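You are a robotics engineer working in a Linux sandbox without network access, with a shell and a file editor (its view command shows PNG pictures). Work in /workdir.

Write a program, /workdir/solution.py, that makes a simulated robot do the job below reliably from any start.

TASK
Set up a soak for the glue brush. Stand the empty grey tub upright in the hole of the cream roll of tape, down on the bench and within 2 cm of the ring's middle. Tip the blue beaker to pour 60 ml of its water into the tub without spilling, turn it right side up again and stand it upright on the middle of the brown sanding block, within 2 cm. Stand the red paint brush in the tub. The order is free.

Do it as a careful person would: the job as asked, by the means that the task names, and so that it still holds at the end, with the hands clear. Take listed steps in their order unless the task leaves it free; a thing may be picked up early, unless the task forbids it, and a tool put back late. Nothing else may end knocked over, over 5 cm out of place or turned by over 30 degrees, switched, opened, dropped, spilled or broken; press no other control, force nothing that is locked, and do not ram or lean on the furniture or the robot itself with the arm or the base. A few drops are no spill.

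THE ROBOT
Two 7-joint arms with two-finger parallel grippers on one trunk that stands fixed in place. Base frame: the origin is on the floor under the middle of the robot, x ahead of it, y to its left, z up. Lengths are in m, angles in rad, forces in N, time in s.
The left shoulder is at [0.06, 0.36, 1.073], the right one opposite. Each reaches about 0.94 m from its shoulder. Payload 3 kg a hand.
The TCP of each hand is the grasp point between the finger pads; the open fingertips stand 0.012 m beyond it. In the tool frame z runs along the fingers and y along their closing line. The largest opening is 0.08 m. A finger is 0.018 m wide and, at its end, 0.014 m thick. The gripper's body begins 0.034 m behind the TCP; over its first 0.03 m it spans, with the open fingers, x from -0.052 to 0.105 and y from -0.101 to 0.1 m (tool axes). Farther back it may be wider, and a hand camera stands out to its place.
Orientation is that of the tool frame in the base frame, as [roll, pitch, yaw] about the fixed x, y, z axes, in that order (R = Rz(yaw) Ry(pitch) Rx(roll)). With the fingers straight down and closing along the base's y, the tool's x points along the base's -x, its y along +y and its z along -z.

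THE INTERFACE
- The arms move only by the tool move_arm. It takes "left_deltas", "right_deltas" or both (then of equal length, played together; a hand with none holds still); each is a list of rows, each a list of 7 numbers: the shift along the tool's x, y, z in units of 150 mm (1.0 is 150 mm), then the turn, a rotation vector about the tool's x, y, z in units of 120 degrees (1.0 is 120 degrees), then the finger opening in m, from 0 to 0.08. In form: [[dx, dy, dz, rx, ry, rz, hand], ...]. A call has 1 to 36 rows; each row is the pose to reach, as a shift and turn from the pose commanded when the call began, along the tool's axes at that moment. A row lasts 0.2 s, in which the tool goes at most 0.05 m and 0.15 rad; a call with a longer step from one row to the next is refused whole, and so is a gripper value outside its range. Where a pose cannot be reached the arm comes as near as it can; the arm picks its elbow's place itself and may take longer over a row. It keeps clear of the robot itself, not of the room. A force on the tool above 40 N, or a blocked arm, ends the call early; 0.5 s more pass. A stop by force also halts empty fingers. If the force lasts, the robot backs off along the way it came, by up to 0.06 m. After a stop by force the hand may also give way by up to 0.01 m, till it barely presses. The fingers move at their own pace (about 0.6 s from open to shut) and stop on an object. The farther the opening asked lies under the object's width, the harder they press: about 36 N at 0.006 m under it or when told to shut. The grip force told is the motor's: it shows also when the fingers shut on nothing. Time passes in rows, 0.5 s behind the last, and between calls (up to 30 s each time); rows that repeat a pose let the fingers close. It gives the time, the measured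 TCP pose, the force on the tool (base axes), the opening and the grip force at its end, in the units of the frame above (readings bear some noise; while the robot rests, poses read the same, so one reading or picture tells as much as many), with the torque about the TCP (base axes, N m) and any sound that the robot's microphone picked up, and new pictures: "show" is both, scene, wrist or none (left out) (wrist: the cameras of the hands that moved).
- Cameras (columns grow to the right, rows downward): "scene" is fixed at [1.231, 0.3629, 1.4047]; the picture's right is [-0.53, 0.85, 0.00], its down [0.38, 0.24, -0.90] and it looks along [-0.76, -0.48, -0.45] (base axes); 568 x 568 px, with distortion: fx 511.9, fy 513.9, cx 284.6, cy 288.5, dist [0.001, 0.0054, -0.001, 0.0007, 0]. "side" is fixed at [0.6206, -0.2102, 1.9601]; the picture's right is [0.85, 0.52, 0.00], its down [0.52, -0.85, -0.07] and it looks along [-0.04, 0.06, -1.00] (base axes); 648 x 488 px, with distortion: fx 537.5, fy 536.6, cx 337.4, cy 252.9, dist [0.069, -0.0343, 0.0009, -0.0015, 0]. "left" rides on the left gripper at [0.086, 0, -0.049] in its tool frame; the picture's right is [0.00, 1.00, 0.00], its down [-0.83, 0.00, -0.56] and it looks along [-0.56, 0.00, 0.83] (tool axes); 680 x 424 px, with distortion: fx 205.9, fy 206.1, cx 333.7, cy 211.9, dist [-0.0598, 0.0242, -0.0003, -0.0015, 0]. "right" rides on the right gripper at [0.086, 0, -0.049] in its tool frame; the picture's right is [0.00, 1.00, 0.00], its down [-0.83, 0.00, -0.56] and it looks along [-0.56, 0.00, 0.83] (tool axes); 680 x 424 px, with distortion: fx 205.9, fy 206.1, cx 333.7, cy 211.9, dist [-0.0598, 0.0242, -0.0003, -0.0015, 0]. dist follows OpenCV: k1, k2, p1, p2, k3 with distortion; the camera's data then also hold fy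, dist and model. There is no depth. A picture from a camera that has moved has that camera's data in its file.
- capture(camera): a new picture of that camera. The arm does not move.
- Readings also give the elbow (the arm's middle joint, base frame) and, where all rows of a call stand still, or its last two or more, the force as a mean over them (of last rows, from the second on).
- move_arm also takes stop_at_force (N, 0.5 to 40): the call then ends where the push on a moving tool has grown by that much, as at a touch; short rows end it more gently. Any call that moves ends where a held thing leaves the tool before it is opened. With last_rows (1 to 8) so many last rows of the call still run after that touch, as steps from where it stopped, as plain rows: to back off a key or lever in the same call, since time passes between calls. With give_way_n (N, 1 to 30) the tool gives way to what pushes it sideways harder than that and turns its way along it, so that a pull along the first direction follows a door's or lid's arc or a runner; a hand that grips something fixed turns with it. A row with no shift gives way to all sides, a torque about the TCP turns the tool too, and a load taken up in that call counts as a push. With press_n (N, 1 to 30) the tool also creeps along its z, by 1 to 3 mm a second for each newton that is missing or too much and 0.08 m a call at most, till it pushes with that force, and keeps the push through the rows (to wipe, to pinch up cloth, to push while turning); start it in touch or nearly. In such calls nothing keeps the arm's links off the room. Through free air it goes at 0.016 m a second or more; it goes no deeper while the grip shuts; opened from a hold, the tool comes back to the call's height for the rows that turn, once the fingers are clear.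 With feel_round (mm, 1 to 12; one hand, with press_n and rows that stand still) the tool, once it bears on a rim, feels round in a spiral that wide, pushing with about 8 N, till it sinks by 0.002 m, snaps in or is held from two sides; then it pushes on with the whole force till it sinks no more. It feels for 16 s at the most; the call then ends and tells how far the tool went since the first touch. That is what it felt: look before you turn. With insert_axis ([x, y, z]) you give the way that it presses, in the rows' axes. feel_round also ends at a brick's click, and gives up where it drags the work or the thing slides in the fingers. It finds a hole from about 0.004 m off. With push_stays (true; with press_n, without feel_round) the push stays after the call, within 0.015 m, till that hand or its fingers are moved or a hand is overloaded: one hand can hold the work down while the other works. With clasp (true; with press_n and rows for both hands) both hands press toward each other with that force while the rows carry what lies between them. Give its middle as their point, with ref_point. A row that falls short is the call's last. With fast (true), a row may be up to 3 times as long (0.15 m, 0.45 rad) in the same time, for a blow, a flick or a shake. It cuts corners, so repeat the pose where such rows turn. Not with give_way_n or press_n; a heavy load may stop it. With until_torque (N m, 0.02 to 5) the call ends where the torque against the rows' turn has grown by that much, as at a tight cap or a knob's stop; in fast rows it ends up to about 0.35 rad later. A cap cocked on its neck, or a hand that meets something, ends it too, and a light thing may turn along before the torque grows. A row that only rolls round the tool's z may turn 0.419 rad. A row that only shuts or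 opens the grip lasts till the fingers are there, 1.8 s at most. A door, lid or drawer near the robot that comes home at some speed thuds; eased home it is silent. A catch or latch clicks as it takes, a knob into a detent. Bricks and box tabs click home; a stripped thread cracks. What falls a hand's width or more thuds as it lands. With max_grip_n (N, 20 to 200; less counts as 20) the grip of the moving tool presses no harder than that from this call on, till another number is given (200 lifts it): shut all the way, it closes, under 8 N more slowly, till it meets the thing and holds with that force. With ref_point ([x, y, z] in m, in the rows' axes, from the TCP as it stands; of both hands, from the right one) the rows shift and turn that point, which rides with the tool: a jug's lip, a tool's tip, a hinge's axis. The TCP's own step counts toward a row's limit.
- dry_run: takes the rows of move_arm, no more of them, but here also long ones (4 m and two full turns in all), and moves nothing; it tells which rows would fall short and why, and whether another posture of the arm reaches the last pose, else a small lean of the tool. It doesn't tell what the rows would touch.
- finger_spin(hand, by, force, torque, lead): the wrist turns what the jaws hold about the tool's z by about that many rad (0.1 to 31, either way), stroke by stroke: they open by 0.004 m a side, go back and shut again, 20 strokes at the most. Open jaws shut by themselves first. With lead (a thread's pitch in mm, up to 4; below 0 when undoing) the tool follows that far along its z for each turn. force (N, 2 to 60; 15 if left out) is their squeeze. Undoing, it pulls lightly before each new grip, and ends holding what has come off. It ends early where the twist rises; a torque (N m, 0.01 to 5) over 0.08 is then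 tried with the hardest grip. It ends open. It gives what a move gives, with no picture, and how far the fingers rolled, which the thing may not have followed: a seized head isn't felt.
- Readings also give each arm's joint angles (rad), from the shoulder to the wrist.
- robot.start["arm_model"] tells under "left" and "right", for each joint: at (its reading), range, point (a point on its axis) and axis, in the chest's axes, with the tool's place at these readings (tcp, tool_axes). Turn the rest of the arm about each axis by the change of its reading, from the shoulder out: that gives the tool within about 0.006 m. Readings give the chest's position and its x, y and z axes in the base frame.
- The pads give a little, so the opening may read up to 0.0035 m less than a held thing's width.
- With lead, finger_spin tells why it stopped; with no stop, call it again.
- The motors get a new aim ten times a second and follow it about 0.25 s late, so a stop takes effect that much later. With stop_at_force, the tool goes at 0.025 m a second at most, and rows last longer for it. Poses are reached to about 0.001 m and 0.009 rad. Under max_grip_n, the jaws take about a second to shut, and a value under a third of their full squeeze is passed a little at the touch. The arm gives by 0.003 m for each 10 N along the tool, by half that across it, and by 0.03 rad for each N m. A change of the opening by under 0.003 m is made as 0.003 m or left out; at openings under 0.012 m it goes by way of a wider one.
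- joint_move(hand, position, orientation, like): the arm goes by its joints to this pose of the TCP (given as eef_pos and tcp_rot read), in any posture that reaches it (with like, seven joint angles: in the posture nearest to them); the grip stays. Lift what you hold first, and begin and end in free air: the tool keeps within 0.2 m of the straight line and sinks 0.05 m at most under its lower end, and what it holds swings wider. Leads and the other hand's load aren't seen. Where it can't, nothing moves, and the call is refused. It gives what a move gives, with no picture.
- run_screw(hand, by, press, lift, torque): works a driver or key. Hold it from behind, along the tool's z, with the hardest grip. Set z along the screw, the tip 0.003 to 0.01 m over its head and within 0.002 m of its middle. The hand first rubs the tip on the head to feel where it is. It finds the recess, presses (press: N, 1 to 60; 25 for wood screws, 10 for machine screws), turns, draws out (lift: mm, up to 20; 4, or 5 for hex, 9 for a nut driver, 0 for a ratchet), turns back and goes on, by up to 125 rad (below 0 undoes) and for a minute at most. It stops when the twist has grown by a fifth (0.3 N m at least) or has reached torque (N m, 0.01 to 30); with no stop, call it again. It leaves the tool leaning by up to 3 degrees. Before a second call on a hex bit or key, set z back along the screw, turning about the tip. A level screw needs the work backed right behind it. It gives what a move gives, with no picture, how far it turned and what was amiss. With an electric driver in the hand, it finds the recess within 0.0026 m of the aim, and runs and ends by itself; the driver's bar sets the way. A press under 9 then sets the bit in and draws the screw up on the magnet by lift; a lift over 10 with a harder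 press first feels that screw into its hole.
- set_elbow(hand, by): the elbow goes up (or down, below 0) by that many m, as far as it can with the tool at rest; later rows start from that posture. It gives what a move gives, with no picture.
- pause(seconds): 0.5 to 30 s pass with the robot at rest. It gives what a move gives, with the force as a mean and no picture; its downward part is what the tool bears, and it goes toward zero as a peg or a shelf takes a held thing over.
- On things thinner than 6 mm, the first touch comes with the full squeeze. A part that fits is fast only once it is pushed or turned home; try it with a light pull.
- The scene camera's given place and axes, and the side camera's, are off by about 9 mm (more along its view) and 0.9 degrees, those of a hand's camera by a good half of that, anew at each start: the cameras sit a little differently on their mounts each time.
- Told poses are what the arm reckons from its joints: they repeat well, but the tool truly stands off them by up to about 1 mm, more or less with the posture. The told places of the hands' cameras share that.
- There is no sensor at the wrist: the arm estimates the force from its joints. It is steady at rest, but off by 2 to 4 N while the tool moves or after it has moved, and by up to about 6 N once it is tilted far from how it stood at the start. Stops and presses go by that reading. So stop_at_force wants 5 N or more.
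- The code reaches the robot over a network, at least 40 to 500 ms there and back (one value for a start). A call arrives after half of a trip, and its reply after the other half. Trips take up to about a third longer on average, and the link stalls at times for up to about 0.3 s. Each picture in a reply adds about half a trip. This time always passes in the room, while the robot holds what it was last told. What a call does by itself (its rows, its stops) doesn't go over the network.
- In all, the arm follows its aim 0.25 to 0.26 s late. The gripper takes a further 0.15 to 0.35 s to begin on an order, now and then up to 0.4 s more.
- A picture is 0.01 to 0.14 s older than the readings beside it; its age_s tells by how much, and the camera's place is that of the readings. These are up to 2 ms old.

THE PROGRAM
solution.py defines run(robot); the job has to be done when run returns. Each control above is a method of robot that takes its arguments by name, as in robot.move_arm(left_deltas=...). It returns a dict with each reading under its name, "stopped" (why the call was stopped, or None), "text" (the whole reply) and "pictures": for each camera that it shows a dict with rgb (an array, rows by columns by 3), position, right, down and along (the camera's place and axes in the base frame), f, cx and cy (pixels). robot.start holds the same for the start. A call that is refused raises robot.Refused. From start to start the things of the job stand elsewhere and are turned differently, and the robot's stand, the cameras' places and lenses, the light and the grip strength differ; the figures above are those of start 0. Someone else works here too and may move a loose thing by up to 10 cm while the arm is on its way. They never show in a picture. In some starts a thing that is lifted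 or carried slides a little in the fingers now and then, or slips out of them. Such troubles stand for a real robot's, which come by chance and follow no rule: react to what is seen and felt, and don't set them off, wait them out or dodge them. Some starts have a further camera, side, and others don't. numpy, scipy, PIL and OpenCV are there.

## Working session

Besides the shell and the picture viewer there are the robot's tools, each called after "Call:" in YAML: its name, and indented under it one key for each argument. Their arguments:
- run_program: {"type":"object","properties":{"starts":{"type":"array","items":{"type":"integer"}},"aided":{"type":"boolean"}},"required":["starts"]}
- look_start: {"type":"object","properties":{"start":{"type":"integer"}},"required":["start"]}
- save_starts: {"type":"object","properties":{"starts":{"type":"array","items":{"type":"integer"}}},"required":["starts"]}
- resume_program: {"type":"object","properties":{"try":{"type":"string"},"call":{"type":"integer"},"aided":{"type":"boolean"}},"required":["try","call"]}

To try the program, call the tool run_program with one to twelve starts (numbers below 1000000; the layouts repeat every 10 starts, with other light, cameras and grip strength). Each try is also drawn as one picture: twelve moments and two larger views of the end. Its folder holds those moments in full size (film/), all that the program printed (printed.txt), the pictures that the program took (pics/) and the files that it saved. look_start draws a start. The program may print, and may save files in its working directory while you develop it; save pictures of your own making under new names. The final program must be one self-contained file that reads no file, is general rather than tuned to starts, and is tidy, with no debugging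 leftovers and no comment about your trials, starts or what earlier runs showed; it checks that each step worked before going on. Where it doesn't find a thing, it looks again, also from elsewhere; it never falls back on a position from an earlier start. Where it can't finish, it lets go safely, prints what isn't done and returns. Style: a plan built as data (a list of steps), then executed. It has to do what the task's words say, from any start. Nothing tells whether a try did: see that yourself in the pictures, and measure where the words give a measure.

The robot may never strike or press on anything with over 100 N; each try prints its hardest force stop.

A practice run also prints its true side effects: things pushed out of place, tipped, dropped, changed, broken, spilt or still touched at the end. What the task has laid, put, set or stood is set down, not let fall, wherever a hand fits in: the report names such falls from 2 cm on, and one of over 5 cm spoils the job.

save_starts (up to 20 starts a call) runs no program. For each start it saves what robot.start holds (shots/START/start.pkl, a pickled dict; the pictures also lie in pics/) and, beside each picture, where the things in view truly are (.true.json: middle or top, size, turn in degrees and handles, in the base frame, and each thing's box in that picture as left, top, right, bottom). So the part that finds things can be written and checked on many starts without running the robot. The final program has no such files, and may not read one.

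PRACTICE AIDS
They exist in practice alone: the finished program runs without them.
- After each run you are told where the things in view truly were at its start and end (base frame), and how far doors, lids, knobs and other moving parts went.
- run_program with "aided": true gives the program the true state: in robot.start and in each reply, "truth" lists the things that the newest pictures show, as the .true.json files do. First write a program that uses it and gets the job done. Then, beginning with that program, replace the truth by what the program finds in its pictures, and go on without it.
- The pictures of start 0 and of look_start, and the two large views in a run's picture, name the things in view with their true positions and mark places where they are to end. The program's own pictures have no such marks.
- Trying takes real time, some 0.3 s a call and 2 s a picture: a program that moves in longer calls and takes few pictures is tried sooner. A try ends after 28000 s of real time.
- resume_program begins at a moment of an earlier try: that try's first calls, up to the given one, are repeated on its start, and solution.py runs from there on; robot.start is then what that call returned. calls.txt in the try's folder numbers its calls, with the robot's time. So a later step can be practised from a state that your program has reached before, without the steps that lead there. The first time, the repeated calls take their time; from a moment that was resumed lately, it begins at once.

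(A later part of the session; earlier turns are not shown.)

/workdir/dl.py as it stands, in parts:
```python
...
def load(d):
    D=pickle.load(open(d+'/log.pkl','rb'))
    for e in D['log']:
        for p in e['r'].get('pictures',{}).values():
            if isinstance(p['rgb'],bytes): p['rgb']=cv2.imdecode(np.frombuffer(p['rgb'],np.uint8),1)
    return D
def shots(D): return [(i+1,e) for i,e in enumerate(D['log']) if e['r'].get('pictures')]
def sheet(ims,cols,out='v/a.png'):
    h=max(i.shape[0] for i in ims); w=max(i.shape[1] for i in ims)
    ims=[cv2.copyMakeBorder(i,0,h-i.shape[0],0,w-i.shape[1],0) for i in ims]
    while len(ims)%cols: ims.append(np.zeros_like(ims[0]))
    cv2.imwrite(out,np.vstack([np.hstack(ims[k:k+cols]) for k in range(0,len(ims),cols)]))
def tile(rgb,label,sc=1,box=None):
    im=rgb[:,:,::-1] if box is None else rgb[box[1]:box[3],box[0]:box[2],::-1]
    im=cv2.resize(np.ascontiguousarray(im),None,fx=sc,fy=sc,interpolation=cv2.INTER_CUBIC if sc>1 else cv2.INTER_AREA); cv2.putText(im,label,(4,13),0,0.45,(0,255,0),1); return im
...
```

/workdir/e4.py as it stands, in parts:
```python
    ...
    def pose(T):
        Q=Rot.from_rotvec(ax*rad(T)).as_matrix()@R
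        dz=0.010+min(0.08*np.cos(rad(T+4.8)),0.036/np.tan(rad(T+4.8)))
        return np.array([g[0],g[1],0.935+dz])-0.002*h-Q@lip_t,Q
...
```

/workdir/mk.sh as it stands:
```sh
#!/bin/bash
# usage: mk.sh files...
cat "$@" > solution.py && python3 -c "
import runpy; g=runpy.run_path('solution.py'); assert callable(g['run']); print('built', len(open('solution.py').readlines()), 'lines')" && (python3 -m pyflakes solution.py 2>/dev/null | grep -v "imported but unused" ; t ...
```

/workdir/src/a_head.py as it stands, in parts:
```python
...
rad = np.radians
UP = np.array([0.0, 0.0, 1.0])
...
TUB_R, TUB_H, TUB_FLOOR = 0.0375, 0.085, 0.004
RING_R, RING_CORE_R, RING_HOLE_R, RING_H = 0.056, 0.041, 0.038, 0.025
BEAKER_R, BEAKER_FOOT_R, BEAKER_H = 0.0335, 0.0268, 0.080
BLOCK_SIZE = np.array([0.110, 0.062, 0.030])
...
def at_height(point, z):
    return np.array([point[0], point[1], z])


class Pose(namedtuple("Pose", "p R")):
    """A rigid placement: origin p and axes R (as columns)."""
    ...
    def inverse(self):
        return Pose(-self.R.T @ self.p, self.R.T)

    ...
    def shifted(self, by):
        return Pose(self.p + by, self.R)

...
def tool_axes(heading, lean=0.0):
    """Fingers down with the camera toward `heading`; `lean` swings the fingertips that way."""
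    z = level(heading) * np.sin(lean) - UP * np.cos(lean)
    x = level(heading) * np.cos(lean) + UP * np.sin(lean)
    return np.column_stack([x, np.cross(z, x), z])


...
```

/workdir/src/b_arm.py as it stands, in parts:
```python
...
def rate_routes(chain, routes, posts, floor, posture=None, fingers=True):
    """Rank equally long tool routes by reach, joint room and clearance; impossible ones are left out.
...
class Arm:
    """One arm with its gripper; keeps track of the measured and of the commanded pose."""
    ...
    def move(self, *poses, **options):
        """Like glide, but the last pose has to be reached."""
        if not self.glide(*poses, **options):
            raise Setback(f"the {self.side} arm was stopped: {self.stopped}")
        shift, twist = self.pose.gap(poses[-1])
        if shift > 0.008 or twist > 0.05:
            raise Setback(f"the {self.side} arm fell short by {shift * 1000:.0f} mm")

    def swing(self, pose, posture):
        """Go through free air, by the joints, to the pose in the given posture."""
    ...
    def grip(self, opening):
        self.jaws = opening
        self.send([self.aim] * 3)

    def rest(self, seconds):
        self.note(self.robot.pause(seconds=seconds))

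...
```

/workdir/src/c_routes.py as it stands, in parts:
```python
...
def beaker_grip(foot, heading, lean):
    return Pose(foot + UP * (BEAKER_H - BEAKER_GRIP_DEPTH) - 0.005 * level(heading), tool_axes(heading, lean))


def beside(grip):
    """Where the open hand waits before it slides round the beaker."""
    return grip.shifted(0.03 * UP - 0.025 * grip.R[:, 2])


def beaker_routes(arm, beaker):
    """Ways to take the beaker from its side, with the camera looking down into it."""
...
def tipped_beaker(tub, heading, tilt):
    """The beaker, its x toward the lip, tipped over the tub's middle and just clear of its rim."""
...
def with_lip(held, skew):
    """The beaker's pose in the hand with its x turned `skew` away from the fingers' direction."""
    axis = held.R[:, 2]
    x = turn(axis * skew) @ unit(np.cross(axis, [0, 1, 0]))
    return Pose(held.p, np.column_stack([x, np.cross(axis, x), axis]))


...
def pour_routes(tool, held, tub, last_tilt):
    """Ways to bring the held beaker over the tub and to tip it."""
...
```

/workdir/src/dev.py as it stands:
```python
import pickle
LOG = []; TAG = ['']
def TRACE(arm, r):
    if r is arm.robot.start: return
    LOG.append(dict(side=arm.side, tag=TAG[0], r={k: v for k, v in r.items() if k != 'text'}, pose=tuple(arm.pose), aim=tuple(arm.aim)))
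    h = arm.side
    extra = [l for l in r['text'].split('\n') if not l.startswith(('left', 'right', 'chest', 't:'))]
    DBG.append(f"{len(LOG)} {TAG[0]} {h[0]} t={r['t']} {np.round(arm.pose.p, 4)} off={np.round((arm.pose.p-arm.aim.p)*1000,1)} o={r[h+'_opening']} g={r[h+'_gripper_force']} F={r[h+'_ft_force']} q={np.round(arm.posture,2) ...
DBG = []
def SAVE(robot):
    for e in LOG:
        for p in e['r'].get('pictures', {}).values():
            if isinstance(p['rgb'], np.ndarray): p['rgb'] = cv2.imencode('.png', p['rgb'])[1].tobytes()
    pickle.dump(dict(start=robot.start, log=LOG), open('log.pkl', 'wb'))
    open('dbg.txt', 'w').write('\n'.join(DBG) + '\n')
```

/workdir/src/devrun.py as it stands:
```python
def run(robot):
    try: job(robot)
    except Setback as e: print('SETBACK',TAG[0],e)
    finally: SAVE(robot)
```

View /workdir/v/a.png

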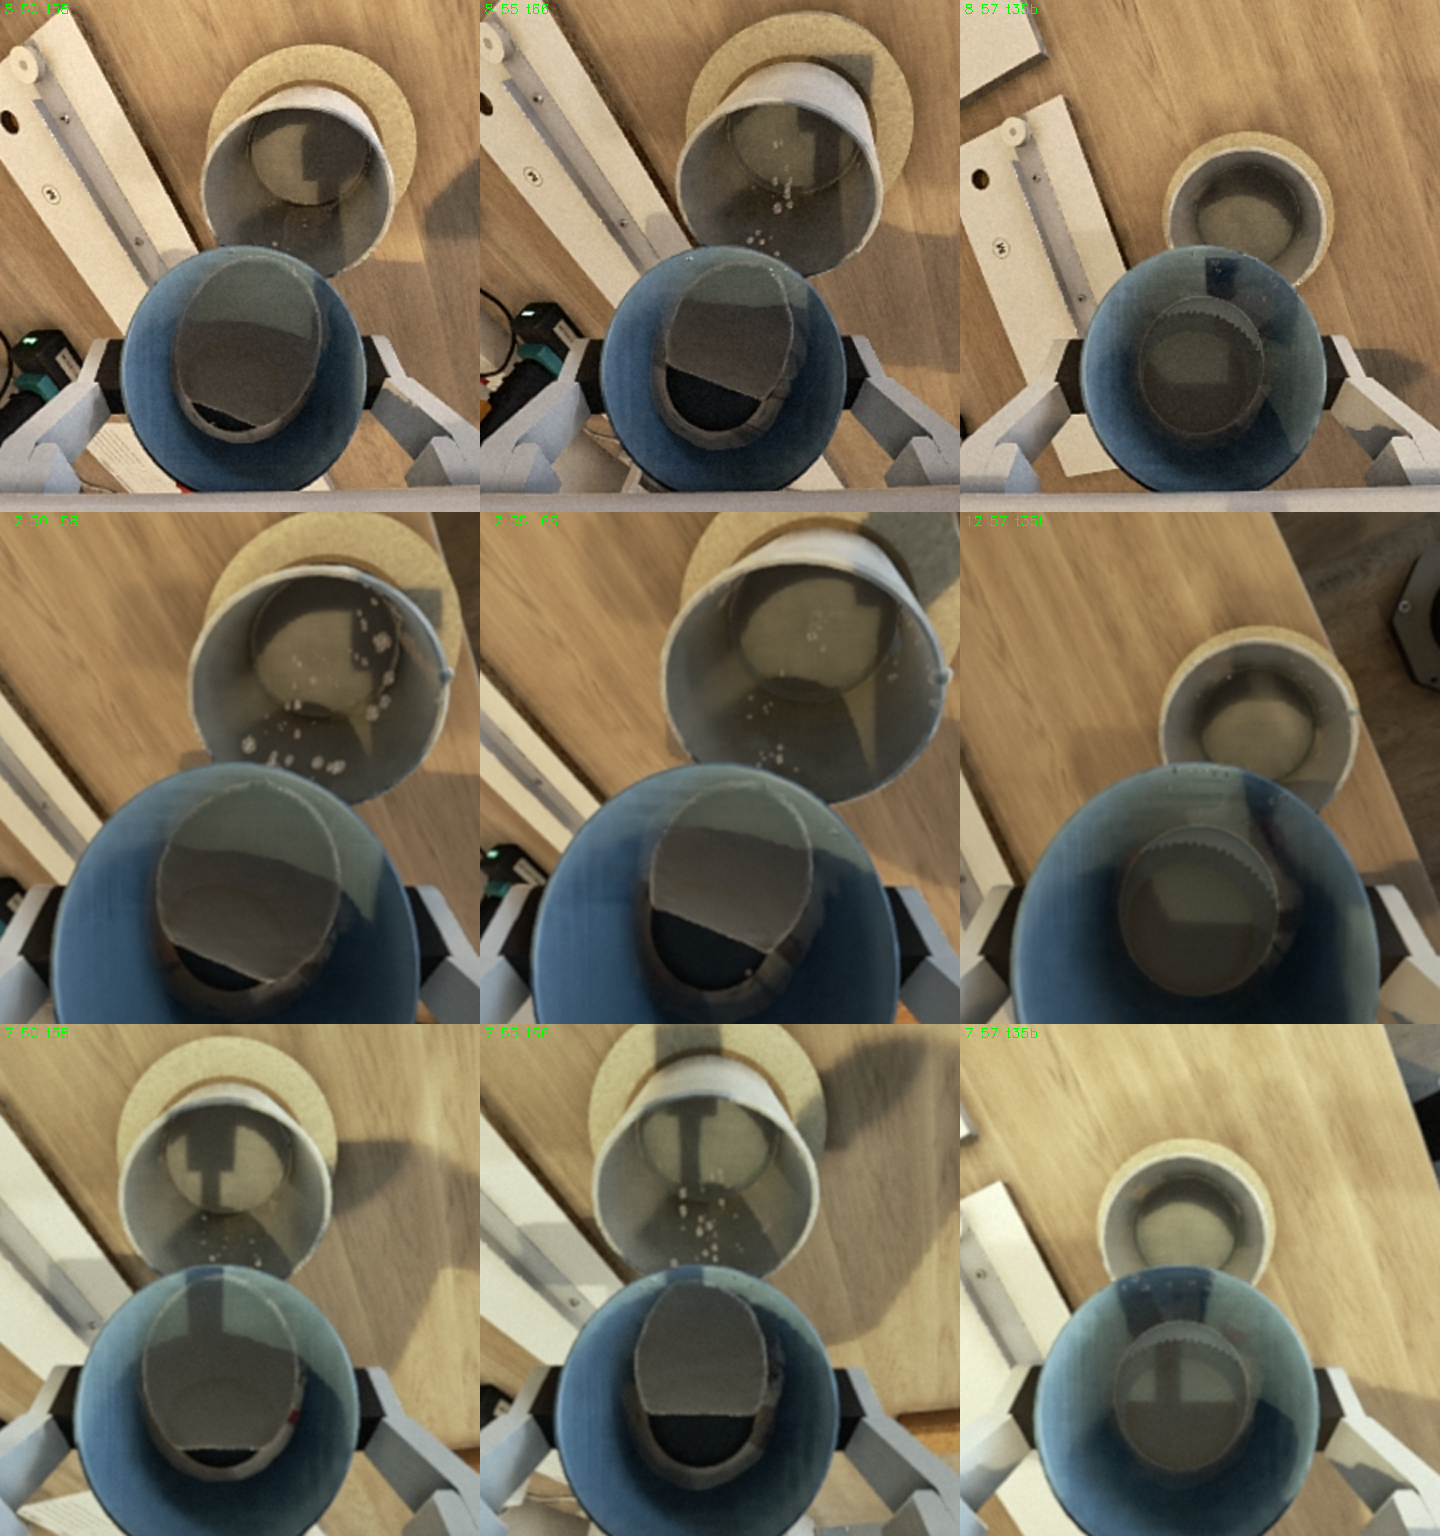

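```bash
cd /workdir && cat > e7.py <<'E'
def job(robot):
    L=Arm(robot,'left'); Z=0.85; T={}
    NAMES={'glue tub':'tub','masking tape':'ring','water beaker':'beaker','sanding block':'block','paint brush':'brush'}
    def absorb(r):
        for t in r['truth']:
            n=NAMES.get(t['name'])
            if n: T[n]=t
    def look(A,tag):
        TAG[0]=tag; r=robot.capture(camera=A.side); absorb(r)
        LOG.append(dict(side=A.side,tag=tag,r=r,pose=tuple(A.pose),aim=tuple(A.aim)))
    foot=lambda n:at_height(T[n]['centre'],Z)
    def posts(*names):
        S=dict(tub=(TUB_R,TUB_H),ring=(RING_R,RING_H),beaker=(BEAKER_R,BEAKER_H),block=(0.06,0.03))
        return [(*T[n]['centre'][:2],S[n][0],T[n]['foot_top_z'][1]) for n in names if n in T]
    absorb(robot.start)
    L.move(Pose(np.array([0.62,0.24,1.13]),tool_axes(np.pi))); look(L,'survey')
    c=rate_routes(L.chain,beaker_routes(L,foot('beaker')),posts('ring','block'),Z)[0]
    L.swing(c.poses[0],c.posture); look(L,'beaker_high')
    g=beaker_grip(foot('beaker'),*c.tag); L.move(beside(g)); L.move(g,stop_at_force=8); L.grip(0.0); look(L,'beaker_held')
    held=L.pose.inverse()@Pose(foot('beaker'),np.eye(3))
    L.move(g.shifted(UP*0.10),speed=0.08,hold=1); look(L,'beaker_lift')
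    spot=foot('ring')+[0,-0.12,0]
    c=rate_routes(L.chain,pour_routes(L.aim,held,spot,rad(76)),posts('ring','block'),Z,L.posture)[0]
    hd,skew=c.tag; held=with_lip(held,skew); print('pour',np.degrees(c.tag).round(),c.cost)
    tip=lambda a,b:[tipped_beaker(spot,hd,t)@held.inverse() for t in np.linspace(rad(a),rad(b),2+abs(a-b)//5)]
    L.move(*c.poses[:6],speed=0.08,spin=0.35,hold=1); look(L,'up0')
    L.move(*tip(0,45),spin=0.3,speed=0.08,hold=1); look(L,'t45')
    if FULL:
        L.move(*tip(45,92),spin=0.15); L.rest(10); look(L,'t92')
        L.move(*tip(92,0),spin=0.4); L.rest(4); look(L,'empty')
        return
    L.move(*tip(45,64),spin=0.1)
    for s in (0.5,2,4,8): L.rest(s); look(L,f't64')
    L.move(*tip(64,70),spin=0.1)
    for s in (0.5,2,4): L.rest(s); look(L,f't70')
    L.move(*tip(70,55),spin=0.3,hold=1); look(L,'t55b')
    L.move(*tip(55,0),spin=0.3,speed=0.08)
    for s in (1,2,3,4): L.rest(s); look(L,f'up1')
E
echo "FULL=False" > mode.py; sed -i 's/BEAKER_R, BEAKER_FOOT_R, BEAKER_H = 0.0335, 0.0268/BEAKER_R, BEAKER_FOOT_R, BEAKER_H = 0.034, 0.027/' src/a_head.py; ./mk.sh src/a_head.py src/b_arm.py src/c_routes.py src/dev.py mode.py e7.py; tail -5 src/dev.py
```

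```text
    for e in LOG:
        for p in e['r'].get('pictures', {}).values():
            if isinstance(p['rgb'], np.ndarray): p['rgb'] = cv2.imencode('.png', p['rgb'])[1].tobytes()
    pickle.dump(dict(start=robot.start, log=LOG), open('log.pkl', 'wb'))
    open('dbg.txt', 'w').write('\n'.join(DBG) + '\n')Traceback (most recent call last):
  File "<string>", line 2, in <module>
    import runpy; g=runpy.run_path('solution.py'); assert callable(g['run']); print('built', len(open('solution.py').readlines()), 'lines')
                                                                   ~^^^^^^^
KeyError: 'run'
```

Call:
run_program:
  starts: [4,7,8,12,3]
  aided: true

```text
start 4: the program crashed; ended at 0 s after 0 calls; force stops 0; side effects: none; picture: runs/011_start4/film.png
truly, at the start (base frame, m): glue tub middle [0.694, -0.231, 0.893], turned 87.0 degrees; workbench top top [0.902, 0.0, 0.85], turned -180.0 degrees; water beaker middle [0.69, 0.104, 0.89], turned 179.0 degrees; sanding block middle [0.596, 0.343, 0.865], turned -20.0 degrees; paint brush middle [0.638, -0.538, 0.857], turned 94.0 degrees; masking tape middle [0.553, 0.117, 0.862], turned 180.0 degrees
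truly, at the end (base frame, m): glue tub middle [0.694, -0.231, 0.893], turned 87.0 degrees; workbench top top [0.902, 0.0, 0.85], turned -180.0 degrees; water beaker middle [0.69, 0.104, 0.89], turned 179.0 degrees; sanding block middle [0.596, 0.343, 0.865], turned -20.0 degrees; paint brush middle [0.638, -0.538, 0.857], turned 94.0 degrees; masking tape middle [0.553, 0.117, 0.862], turned 180.0 degrees
Traceback (most recent call last):
KeyError: 'run'

start 7: the program crashed; ended at 0 s after 0 calls; force stops 0; side effects: none; picture: runs/011_start7/film.png
truly, at the start (base frame, m): glue tub middle [0.63, -0.183, 0.893], turned -88.0 degrees; workbench top top [0.902, 0.0, 0.85], turned -180.0 degrees; water beaker middle [0.542, 0.224, 0.89], turned -121.0 degrees; sanding block middle [0.567, 0.37, 0.865], turned 165.0 degrees; paint brush middle [0.609, -0.356, 0.857], turned 102.0 degrees; cam bolt middle [0.874, 0.21, 0.874], turned -89.0 degrees; right cam lock middle [0.919, 0.553, 1.118], turned to 0.0 degrees (shut 0.0, open 185.0); bolted drawer front middle [0.867, 0.345, 0.856], turned -89.0 degrees; direction switch middle [1.033, 0.124, 1.044], slid to 0.0 (shut 0.0, open 0.012)
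truly, at the end (base frame, m): glue tub middle [0.63, -0.183, 0.893], turned -88.0 degrees; workbench top top [0.902, 0.0, 0.85], turned -180.0 degrees; water beaker middle [0.542, 0.224, 0.89], turned -121.0 degrees; sanding block middle [0.567, 0.37, 0.865], turned 165.0 degrees; paint brush middle [0.609, -0.356, 0.857], turned 102.0 degrees; cam bolt middle [0.874, 0.21, 0.874], turned -89.0 degrees; right cam lock middle [0.919, 0.553, 1.118], turned to 0.0 degrees (shut 0.0, open 185.0); bolted drawer front middle [0.867, 0.345, 0.856], turned -89.0 degrees; direction switch middle [1.033, 0.124, 1.044], slid to 0.0 (shut 0.0, open 0.012)
truly, parts that move: right cam lock turns from 0 (shut) to 185 (open) degrees: 0 at the start, 0 to 0 on the way, 0 at the end; direction switch slides from 0 (shut) to 12 (open) mm: 0 at the start, 0 to 0 on the way, 0 at the end
Traceback (most recent call last):
KeyError: 'run'

start 8: the program crashed; ended at 0 s after 0 calls; force stops 0; side effects: none; picture: runs/011_start8/film.png
truly, at the start (base frame, m): glue tub middle [0.742, -0.163, 0.893], turned 143.0 degrees; workbench top top [0.952, 0.0, 0.85], turned 180.0 degrees; water beaker middle [0.752, 0.145, 0.89], turned -100.0 degrees; sanding block middle [0.655, 0.365, 0.865], turned 26.0 degrees; paint brush middle [0.72, -0.337, 0.857], turned -112.0 degrees; side panel runner roller middle [0.868, -0.136, 0.868], turned to 0.0 degrees (shut 0.0, open 360.0); masking tape middle [0.73, -0.015, 0.862], turned 180.0 degrees; drawer knob middle [0.917, -0.335, 0.871], turned -89.0 degrees; runner screw middle [0.868, -0.1, 0.86], turned -91.0 degrees; inspection sticker middle [0.873, -0.436, 0.862], turned -83.0 degrees
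truly, at the end (base frame, m): glue tub middle [0.742, -0.163, 0.893], turned 143.0 degrees; workbench top top [0.952, 0.0, 0.85], turned 180.0 degrees; water beaker middle [0.752, 0.145, 0.89], turned -100.0 degrees; sanding block middle [0.655, 0.365, 0.865], turned 26.0 degrees; paint brush middle [0.72, -0.337, 0.857], turned -112.0 degrees; side panel runner roller middle [0.868, -0.136, 0.868], turned to 0.0 degrees (shut 0.0, open 360.0); masking tape middle [0.73, -0.015, 0.862], turned 180.0 degrees; drawer knob middle [0.917, -0.335, 0.871], turned -89.0 degrees; runner screw middle [0.868, -0.1, 0.86], turned -91.0 degrees; inspection sticker middle [0.873, -0.436, 0.862], turned -83.0 degrees
truly, parts that move: side panel runner roller turns from 0 (shut) to 360 (open) degrees: 0 at the start, 0 to 0 on the way, 0 at the end
Traceback (most recent call last):
KeyError: 'run'

start 12: the program crashed; ended at 0 s after 0 calls; force stops 0; side effects: none; picture: runs/011_start12/film.png
truly, at the start (base frame, m): glue tub middle [0.72, -0.164, 0.893], turned 66.0 degrees; workbench top top [1.002, 0.0, 0.85], turned 180.0 degrees; water beaker middle [0.721, 0.095, 0.89], turned 94.0 degrees; sanding block middle [0.753, 0.368, 0.865], turned 165.0 degrees; paint brush middle [0.683, -0.342, 0.857], turned -176.0 degrees; masking tape middle [0.663, -0.015, 0.862], turned 180.0 degrees
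truly, at the end (base frame, m): glue tub middle [0.72, -0.164, 0.893], turned 66.0 degrees; workbench top top [1.002, 0.0, 0.85], turned 180.0 degrees; water beaker middle [0.721, 0.095, 0.89], turned 94.0 degrees; sanding block middle [0.753, 0.368, 0.865], turned 165.0 degrees; paint brush middle [0.683, -0.342, 0.857], turned -176.0 degrees; masking tape middle [0.663, -0.015, 0.862], turned 180.0 degrees
Traceback (most recent call last):
KeyError: 'run'

start 3: the program crashed; ended at 0 s after 0 calls; force stops 0; side effects: none; picture: runs/011_start3/film.png
truly, at the start (base frame, m): glue tub middle [0.685, -0.196, 0.893], turned -149.0 degrees; workbench top top [0.902, -0.05, 0.85], turned -180.0 degrees; water beaker middle [0.581, 0.157, 0.89], turned 87.0 degrees; sanding block middle [0.618, 0.279, 0.865], turned 110.0 degrees; paint brush middle [0.599, -0.568, 0.857], turned 47.0 degrees; masking tape middle [0.687, 0.105, 0.862], turned -180.0 degrees
truly, at the end (base frame, m): glue tub middle [0.685, -0.196, 0.893], turned -149.0 degrees; workbench top top [0.902, -0.05, 0.85], turned -180.0 degrees; water beaker middle [0.581, 0.157, 0.89], turned 87.0 degrees; sanding block middle [0.618, 0.279, 0.865], turned 110.0 degrees; paint brush middle [0.599, -0.568, 0.857], turned 47.0 degrees; masking tape middle [0.687, 0.105, 0.862], turned -180.0 degrees
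Traceback (most recent call last):
KeyError: 'run'
```

```bash
cd /workdir && ./mk.sh src/a_head.py src/b_arm.py src/c_routes.py src/dev.py src/devrun.py mode.py e7.py
```

```text
built 489 lines
```

Call:
run_program:
  starts: [4,8,12,3]
  aided: true

```text
start 4: the program ran to its end; ended at 15 s after 9 calls; force stops 0; side effects: none; picture: runs/012_start4/film.png
truly, at the start (base frame, m): glue tub middle [0.694, -0.231, 0.893], turned 87.0 degrees; workbench top top [0.902, 0.0, 0.85], turned -180.0 degrees; water beaker middle [0.69, 0.104, 0.89], turned 179.0 degrees; sanding block middle [0.596, 0.343, 0.865], turned -20.0 degrees; paint brush middle [0.638, -0.538, 0.857], turned 94.0 degrees; masking tape middle [0.553, 0.117, 0.862], turned 180.0 degrees
truly, at the end (base frame, m): glue tub middle [0.694, -0.231, 0.893], turned 87.0 degrees; workbench top top [0.902, 0.0, 0.85], turned -180.0 degrees; water beaker middle [0.678, 0.1, 0.89], turned -172.0 degrees; sanding block middle [0.596, 0.343, 0.865], turned -20.0 degrees; paint brush middle [0.638, -0.538, 0.857], turned 94.0 degrees; runner screw middle [0.822, 0.11, 0.86], turned -91.0 degrees; masking tape middle [0.553, 0.117, 0.862], turned 180.0 degrees; drawer runner middle [0.821, 0.0, 0.867], turned -91.0 degrees; runner screw middle [0.82, 0.0, 0.86], turned -91.0 degrees; runner side panel middle [0.84, 0.0, 0.856], turned -91.0 degrees; cam bolt middle [0.874, 0.21, 0.874], turned -89.0 degrees; side panel runner roller middle [0.818, -0.136, 0.868], turned to 0.0 degrees (shut 0.0, open 360.0); left bench drawer middle [0.706, 0.28, 0.729], slid to 0.0 (shut 0.0, open 0.38); bolted drawer front middle [0.867, 0.345, 0.856], turned -89.0 degrees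; screwdriver trigger middle [1.029, 0.095, 0.976], slid to -0.0 (shut 0.0, open 0.007); cordless screwdriver middle [1.032, 0.121, 0.967], turned -98.0 degrees
truly, parts that move: left bench drawer slides from 0 (shut) to 380 (open) mm: 0 at the start, 0 to 0 on the way, 0 at the end; right cam lock turns from 0 (shut) to 185 (open) degrees: 0 at the start, 0 to 0 on the way, 0 at the end; direction switch slides from 0 (shut) to 12 (open) mm: 0 at the start, 0 to 0 on the way, 0 at the end; clutch collar turns from 0 (shut) to 315 (open) degrees: 315 at the start, 315 to 315 on the way, 315 at the end; screwdriver bit turns from 0 (shut) to 360 (open) degrees: 0 at the start, 0 to 0 on the way, 0 at the end; side panel runner roller turns from 0 (shut) to 360 (open) degrees: 0 at the start, 0 to 0 on the way, 0 at the end; screwdriver trigger slides from 0 (shut) to 7 (open) mm: -0 at the start, -0 to -0 on the way, -0 at the end
SETBACK beaker_held the left arm was stopped: stopped in row 8 (left hand): the held thing left the tool; the commanded pose is now the measured one

start 8: the program ran to its end; ended at 85 s after 41 calls; force stops 0; side effects: water cup is still touched; picture: runs/012_start8/film.png
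truly, at the start (base frame, m): glue tub middle [0.742, -0.163, 0.893], turned 143.0 degrees; workbench top top [0.952, 0.0, 0.85], turned 180.0 degrees; water beaker middle [0.752, 0.145, 0.89], turned -100.0 degrees; sanding block middle [0.655, 0.365, 0.865], turned 26.0 degrees; paint brush middle [0.72, -0.337, 0.857], turned -112.0 degrees; side panel runner roller middle [0.868, -0.136, 0.868], turned to 0.0 degrees (shut 0.0, open 360.0); masking tape middle [0.73, -0.015, 0.862], turned 180.0 degrees; drawer knob middle [0.917, -0.335, 0.871], turned -89.0 degrees; runner screw middle [0.868, -0.1, 0.86], turned -91.0 degrees; inspection sticker middle [0.873, -0.436, 0.862], turned -83.0 degrees
truly, at the end (base frame, m): glue tub middle [0.742, -0.163, 0.893], turned 143.0 degrees; workbench top top [0.952, 0.0, 0.85], turned 180.0 degrees; water beaker middle [0.756, -0.11, 0.987], turned -130.0 degrees; sanding block middle [0.655, 0.365, 0.865], turned 26.0 degrees; paint brush middle [0.72, -0.337, 0.857], turned -112.0 degrees; masking tape middle [0.73, -0.015, 0.862], turned 180.0 degrees; side panel runner roller middle [0.868, -0.136, 0.868], turned to 0.0 degrees (shut 0.0, open 360.0); runner screw middle [0.868, -0.1, 0.86], turned -91.0 degrees; drawer runner middle [0.871, 0.0, 0.867], turned -91.0 degrees; runner side panel middle [0.89, 0.0, 0.856], turned -91.0 degrees; drawer knob middle [0.917, -0.335, 0.871], turned -89.0 degrees; plain drawer front middle [0.917, -0.335, 0.856], turned -89.0 degrees; right bench drawer middle [0.755, -0.28, 0.729], slid to 0.0 (shut 0.0, open 0.38); amber-label battery middle [1.051, -0.217, 0.882], turned -170.0 degrees; battery charger middle [1.083, -0.113, 0.869], turned -87.0 degrees; cam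 bolt middle [0.924, 0.209, 0.874], turned -89.0 degrees
truly, parts that move: side panel runner roller turns from 0 (shut) to 360 (open) degrees: 0 at the start, 0 to 0 on the way, 0 at the end; left bench drawer slides from 0 (shut) to 380 (open) mm: 0 at the start, 0 to 0 on the way, 0 at the end; clutch collar turns from 0 (shut) to 315 (open) degrees: 315 at the start, 315 to 315 on the way, 315 at the end; screwdriver trigger slides from 0 (shut) to 7 (open) mm: -0 at the start, -0 to -0 on the way, -0 at the end; screwdriver bit turns from 0 (shut) to 360 (open) degrees: 0 at the start, 0 to 0 on the way, 0 at the end; direction switch slides from 0 (shut) to 12 (open) mm: 0 at the start, 0 to 0 on the way, 0 at the end; grey-label battery release turns from 0 (shut) to 9 (open) degrees: -0 at the start, -0 to -0 on the way, -0 at the end; right bench drawer slides from 0 (shut) to 380 (open) mm: 0 at the start, 0 to 0 on the way, 0 at the end
pour [-137.  -40.] 1.0060487576345343

start 12: the program ran to its end; ended at 16 s after 9 calls; force stops 0; side effects: something was spilt; picture: runs/012_start12/film.png
truly, at the start (base frame, m): glue tub middle [0.72, -0.164, 0.893], turned 66.0 degrees; workbench top top [1.002, 0.0, 0.85], turned 180.0 degrees; water beaker middle [0.721, 0.095, 0.89], turned 94.0 degrees; sanding block middle [0.753, 0.368, 0.865], turned 165.0 degrees; paint brush middle [0.683, -0.342, 0.857], turned -176.0 degrees; masking tape middle [0.663, -0.015, 0.862], turned 180.0 degrees
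truly, at the end (base frame, m): glue tub middle [0.72, -0.164, 0.893], turned 66.0 degrees; workbench top top [1.002, 0.0, 0.85], turned 180.0 degrees; water beaker middle [0.773, 0.053, 0.89], turned -80.0 degrees; sanding block middle [0.753, 0.368, 0.865], turned 165.0 degrees; paint brush middle [0.683, -0.342, 0.857], turned -176.0 degrees; masking tape middle [0.663, -0.015, 0.862], turned 180.0 degrees; runner screw middle [0.922, 0.11, 0.86], turned -91.0 degrees; runner screw middle [0.92, 0.0, 0.86], turned -91.0 degrees; drawer runner middle [0.921, 0.0, 0.867], turned -91.0 degrees; runner side panel middle [0.94, 0.0, 0.856], turned -91.0 degrees; cam bolt middle [0.974, 0.209, 0.874], turned -89.0 degrees; left bench drawer middle [0.806, 0.28, 0.729], slid to 0.0 (shut 0.0, open 0.38); side panel runner roller middle [0.918, -0.136, 0.868], turned to 0.0 degrees (shut 0.0, open 360.0); bolted drawer front middle [0.967, 0.345, 0.856], turned -89.0 degrees; clutch collar middle [1.122, 0.05, 1.018], turned to 315.0 degrees (shut 0.0, open 315.0); screwdriver bit middle [1.118, 0.02, 1.018], turned to 0.0 degrees (shut 0.0, open 360.0)
truly, parts that move: left bench drawer slides from 0 (shut) to 380 (open) mm: 0 at the start, 0 to 0 on the way, 0 at the end; side panel runner roller turns from 0 (shut) to 360 (open) degrees: 0 at the start, 0 to 0 on the way, 0 at the end; clutch collar turns from 0 (shut) to 315 (open) degrees: 315 at the start, 315 to 315 on the way, 315 at the end; screwdriver bit turns from 0 (shut) to 360 (open) degrees: 0 at the start, 0 to 0 on the way, 0 at the end; direction switch slides from 0 (shut) to 12 (open) mm: 0 at the start, 0 to 0 on the way, 0 at the end; screwdriver trigger slides from 0 (shut) to 7 (open) mm: -0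 at the start, -0 to -0 on the way, -0 at the end
SETBACK beaker_held the left arm was stopped: stopped in row 6 (left hand): the held thing left the tool; the commanded pose is now the measured one

start 3: the program ran to its end; ended at 83 s after 41 calls; force stops 0; side effects: spilled 57 ml or g; water cup is still touched; something was spilt; picture: runs/012_start3/film.png
truly, at the start (base frame, m): glue tub middle [0.685, -0.196, 0.893], turned -149.0 degrees; workbench top top [0.902, -0.05, 0.85], turned -180.0 degrees; water beaker middle [0.581, 0.157, 0.89], turned 87.0 degrees; sanding block middle [0.618, 0.279, 0.865], turned 110.0 degrees; paint brush middle [0.599, -0.568, 0.857], turned 47.0 degrees; masking tape middle [0.687, 0.105, 0.862], turned -180.0 degrees
truly, at the end (base frame, m): glue tub middle [0.685, -0.196, 0.893], turned -149.0 degrees; workbench top top [0.902, -0.05, 0.85], turned -180.0 degrees; water beaker middle [0.711, 0.012, 0.988], turned 27.0 degrees; sanding block middle [0.618, 0.279, 0.865], turned 110.0 degrees; paint brush middle [0.599, -0.568, 0.857], turned 47.0 degrees; masking tape middle [0.687, 0.105, 0.862], turned -180.0 degrees; runner screw middle [0.822, 0.06, 0.86], turned -91.0 degrees; drawer runner middle [0.821, -0.05, 0.867], turned -91.0 degrees; runner screw middle [0.82, -0.05, 0.86], turned -91.0 degrees; runner side panel middle [0.84, -0.05, 0.856], turned -91.0 degrees; cam bolt middle [0.874, 0.16, 0.874], turned -89.0 degrees; side panel runner roller middle [0.818, -0.186, 0.868], turned to 0.0 degrees (shut 0.0, open 360.0); screwdriver bit middle [1.018, -0.029, 1.018], turned to 0.0 degrees (shut 0.0, open 360.0); clutch collar middle [1.022, 0.0, 1.018], turned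 to 315.0 degrees (shut 0.0, open 315.0); screwdriver trigger middle [1.029, 0.045, 0.976], slid to -0.0 (shut 0.0, open 0.007); cordless screwdriver middle [1.032, 0.071, 0.967], turned -98.0 degrees
truly, parts that move: right cam lock turns from 0 (shut) to 185 (open) degrees: 0 at the start, 0 to 0 on the way, 0 at the end; left bench drawer slides from 0 (shut) to 380 (open) mm: 0 at the start, 0 to 0 on the way, 0 at the end; drawer box right wheel turns from 0 (shut) to 360 (open) degrees: 0 at the start, 0 to 0 on the way, 0 at the end; side panel runner roller turns from 0 (shut) to 360 (open) degrees: 0 at the start, 0 to 0 on the way, 0 at the end; screwdriver bit turns from 0 (shut) to 360 (open) degrees: 0 at the start, 0 to 0 on the way, 0 at the end; clutch collar turns from 0 (shut) to 315 (open) degrees: 315 at the start, 315 to 315 on the way, 315 at the end; screwdriver trigger slides from 0 (shut) to 7 (open) mm: -0 at the start, -0 to -0 on the way, -0 at the end
pour [-131.  -20.] 0.7666023822850045
```

```bash
cd /workdir && for s in 4 12; do cut -c1-260 runs/012_start$s/dbg.txt; cat runs/012_start$s/calls.txt | cut -c1-120; done; python3 - <<'E'
from dl import *
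ims=[]
for s in (4,12):
    D=load(f'runs/012_start{s}')
    for i,e in shots(D):
        ims.append(tile(e['r']['pictures']['left']['rgb'],f"{s} {e['tag']}",0.7)); print(s,e['tag'],[(t['centre'],t['tilt']) for t in e['r']['truth'] if t['name']=='water beaker'])
sheet(ims,3)
E
```

```text
1  l t=2.6 [0.6202 0.2405 1.1302] off=[0.2 0.4 0.2] o=0.08 g=0.1 F=[-0.9, -1.4, 0.7] q=[ 0.15  0.04  0.06  1.87 -0.    1.24  0.21] []
3 survey l t=5.5 [0.6814 0.1297 1.0677] off=[-0.3  0.3  0.2] o=0.08 g=0.0 F=[1.5, 0.0, -1.2] q=[0.18 0.22 0.03 1.99 1.37 0.87 1.15] []
5 beaker_high l t=8.0 [0.6823 0.1297 0.9579] off=[0.4 0.3 0.3] o=0.08 g=0.0 F=[-0.3, -2.1, -1.3] q=[0.16 0.4  0.05 1.99 1.52 0.84 0.91] []
6 beaker_high l t=10.6 [0.6886 0.1082 0.9149] off=[ 0.1 -0.4 -0.1] o=0.08 g=0.1 F=[0.4, -1.8, -0.8] q=[0.18 0.51 0.08 1.93 1.58 0.8  0.84] []
7 beaker_high l t=12.7 [0.6885 0.1083 0.915 ] off=[ 0.  -0.3  0. ] o=0.0652 g=33.8 F=[0.4, -2.0, -0.7] q=[0.18 0.51 0.08 1.93 1.58 0.8  0.84] []
9 beaker_held l t=15.3 [0.6883 0.1087 0.995 ] off=[0. 0. 0.] o=0.0 g=24.2 F=[0.8, -1.0, -1.8] q=[0.18 0.36 0.07 1.96 1.48 0.81 1.01] ['stopped in row 8 (left hand): the held thing left the tool; the commanded pose is now the measured one']
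1 2.6 s move_arm
2 2.7 s capture
3 5.5 s joint_move
4 5.9 s capture
5 8.0 s move_arm
6 10.6 s move_arm
7 12.7 s move_arm
8 12.9 s capture
9 15.3 s move_arm
1  l t=2.5 [0.6197 0.24   1.1298] off=[-0.2  0.  -0.2] o=0.08 g=0.0 F=[0.0, -0.2, 0.8] q=[ 0.09  0.04  0.12  1.87 -0.    1.24  0.22] []
3 survey l t=5.8 [0.7126 0.12   1.0673] off=[-0.1 -0.3 -0.2] o=0.08 g=0.0 F=[0.4, 0.8, 1.8] q=[ 0.21  0.3  -0.    1.87  1.36  0.88  1.19] []
5 beaker_high l t=8.4 [0.713  0.1203 0.9575] off=[ 0.3 -0.   0. ] o=0.08 g=0.0 F=[1.8, 1.2, 1.3] q=[0.18 0.48 0.03 1.88 1.5  0.84 0.96] []
6 beaker_high l t=11.1 [0.7195 0.0996 0.9153] off=[ 0.  -0.1  0.2] o=0.08 g=0.1 F=[0.7, 1.3, 1.5] q=[0.2  0.58 0.06 1.82 1.55 0.8  0.9 ] []
7 beaker_high l t=13.4 [0.7197 0.1    0.9154] off=[0.2 0.2 0.3] o=0.0659 g=23.2 F=[0.9, 1.3, 1.5] q=[0.2  0.58 0.06 1.82 1.55 0.8  0.9 ] []
9 beaker_held l t=15.7 [0.7194 0.0993 0.9722] off=[0. 0. 0.] o=0.0176 g=0.0 F=[1.1, 0.3, 0.3] q=[0.21 0.48 0.05 1.84 1.48 0.8  1.01] ['stopped in row 6 (left hand): the held thing left the tool; the commanded pose is now the measured one']
1 2.5 s move_arm
2 2.8 s capture
3 5.8 s joint_move
4 6.1 s capture
5 8.4 s move_arm
6 11.1 s move_arm
7 13.4 s move_arm
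8 13.6 s capture
9 15.7 s move_arm
4 survey [([0.69, 0.104, 0.89], 0)]
4 beaker_high [([0.69, 0.104, 0.89], 0)]
4 beaker_held [([0.69, 0.104, 0.89], 0)]
12 survey [([0.721, 0.095, 0.89], 0)]
12 beaker_high [([0.721, 0.095, 0.89], 0)]
12 beaker_held [([0.721, 0.095, 0.89], 0)]
```

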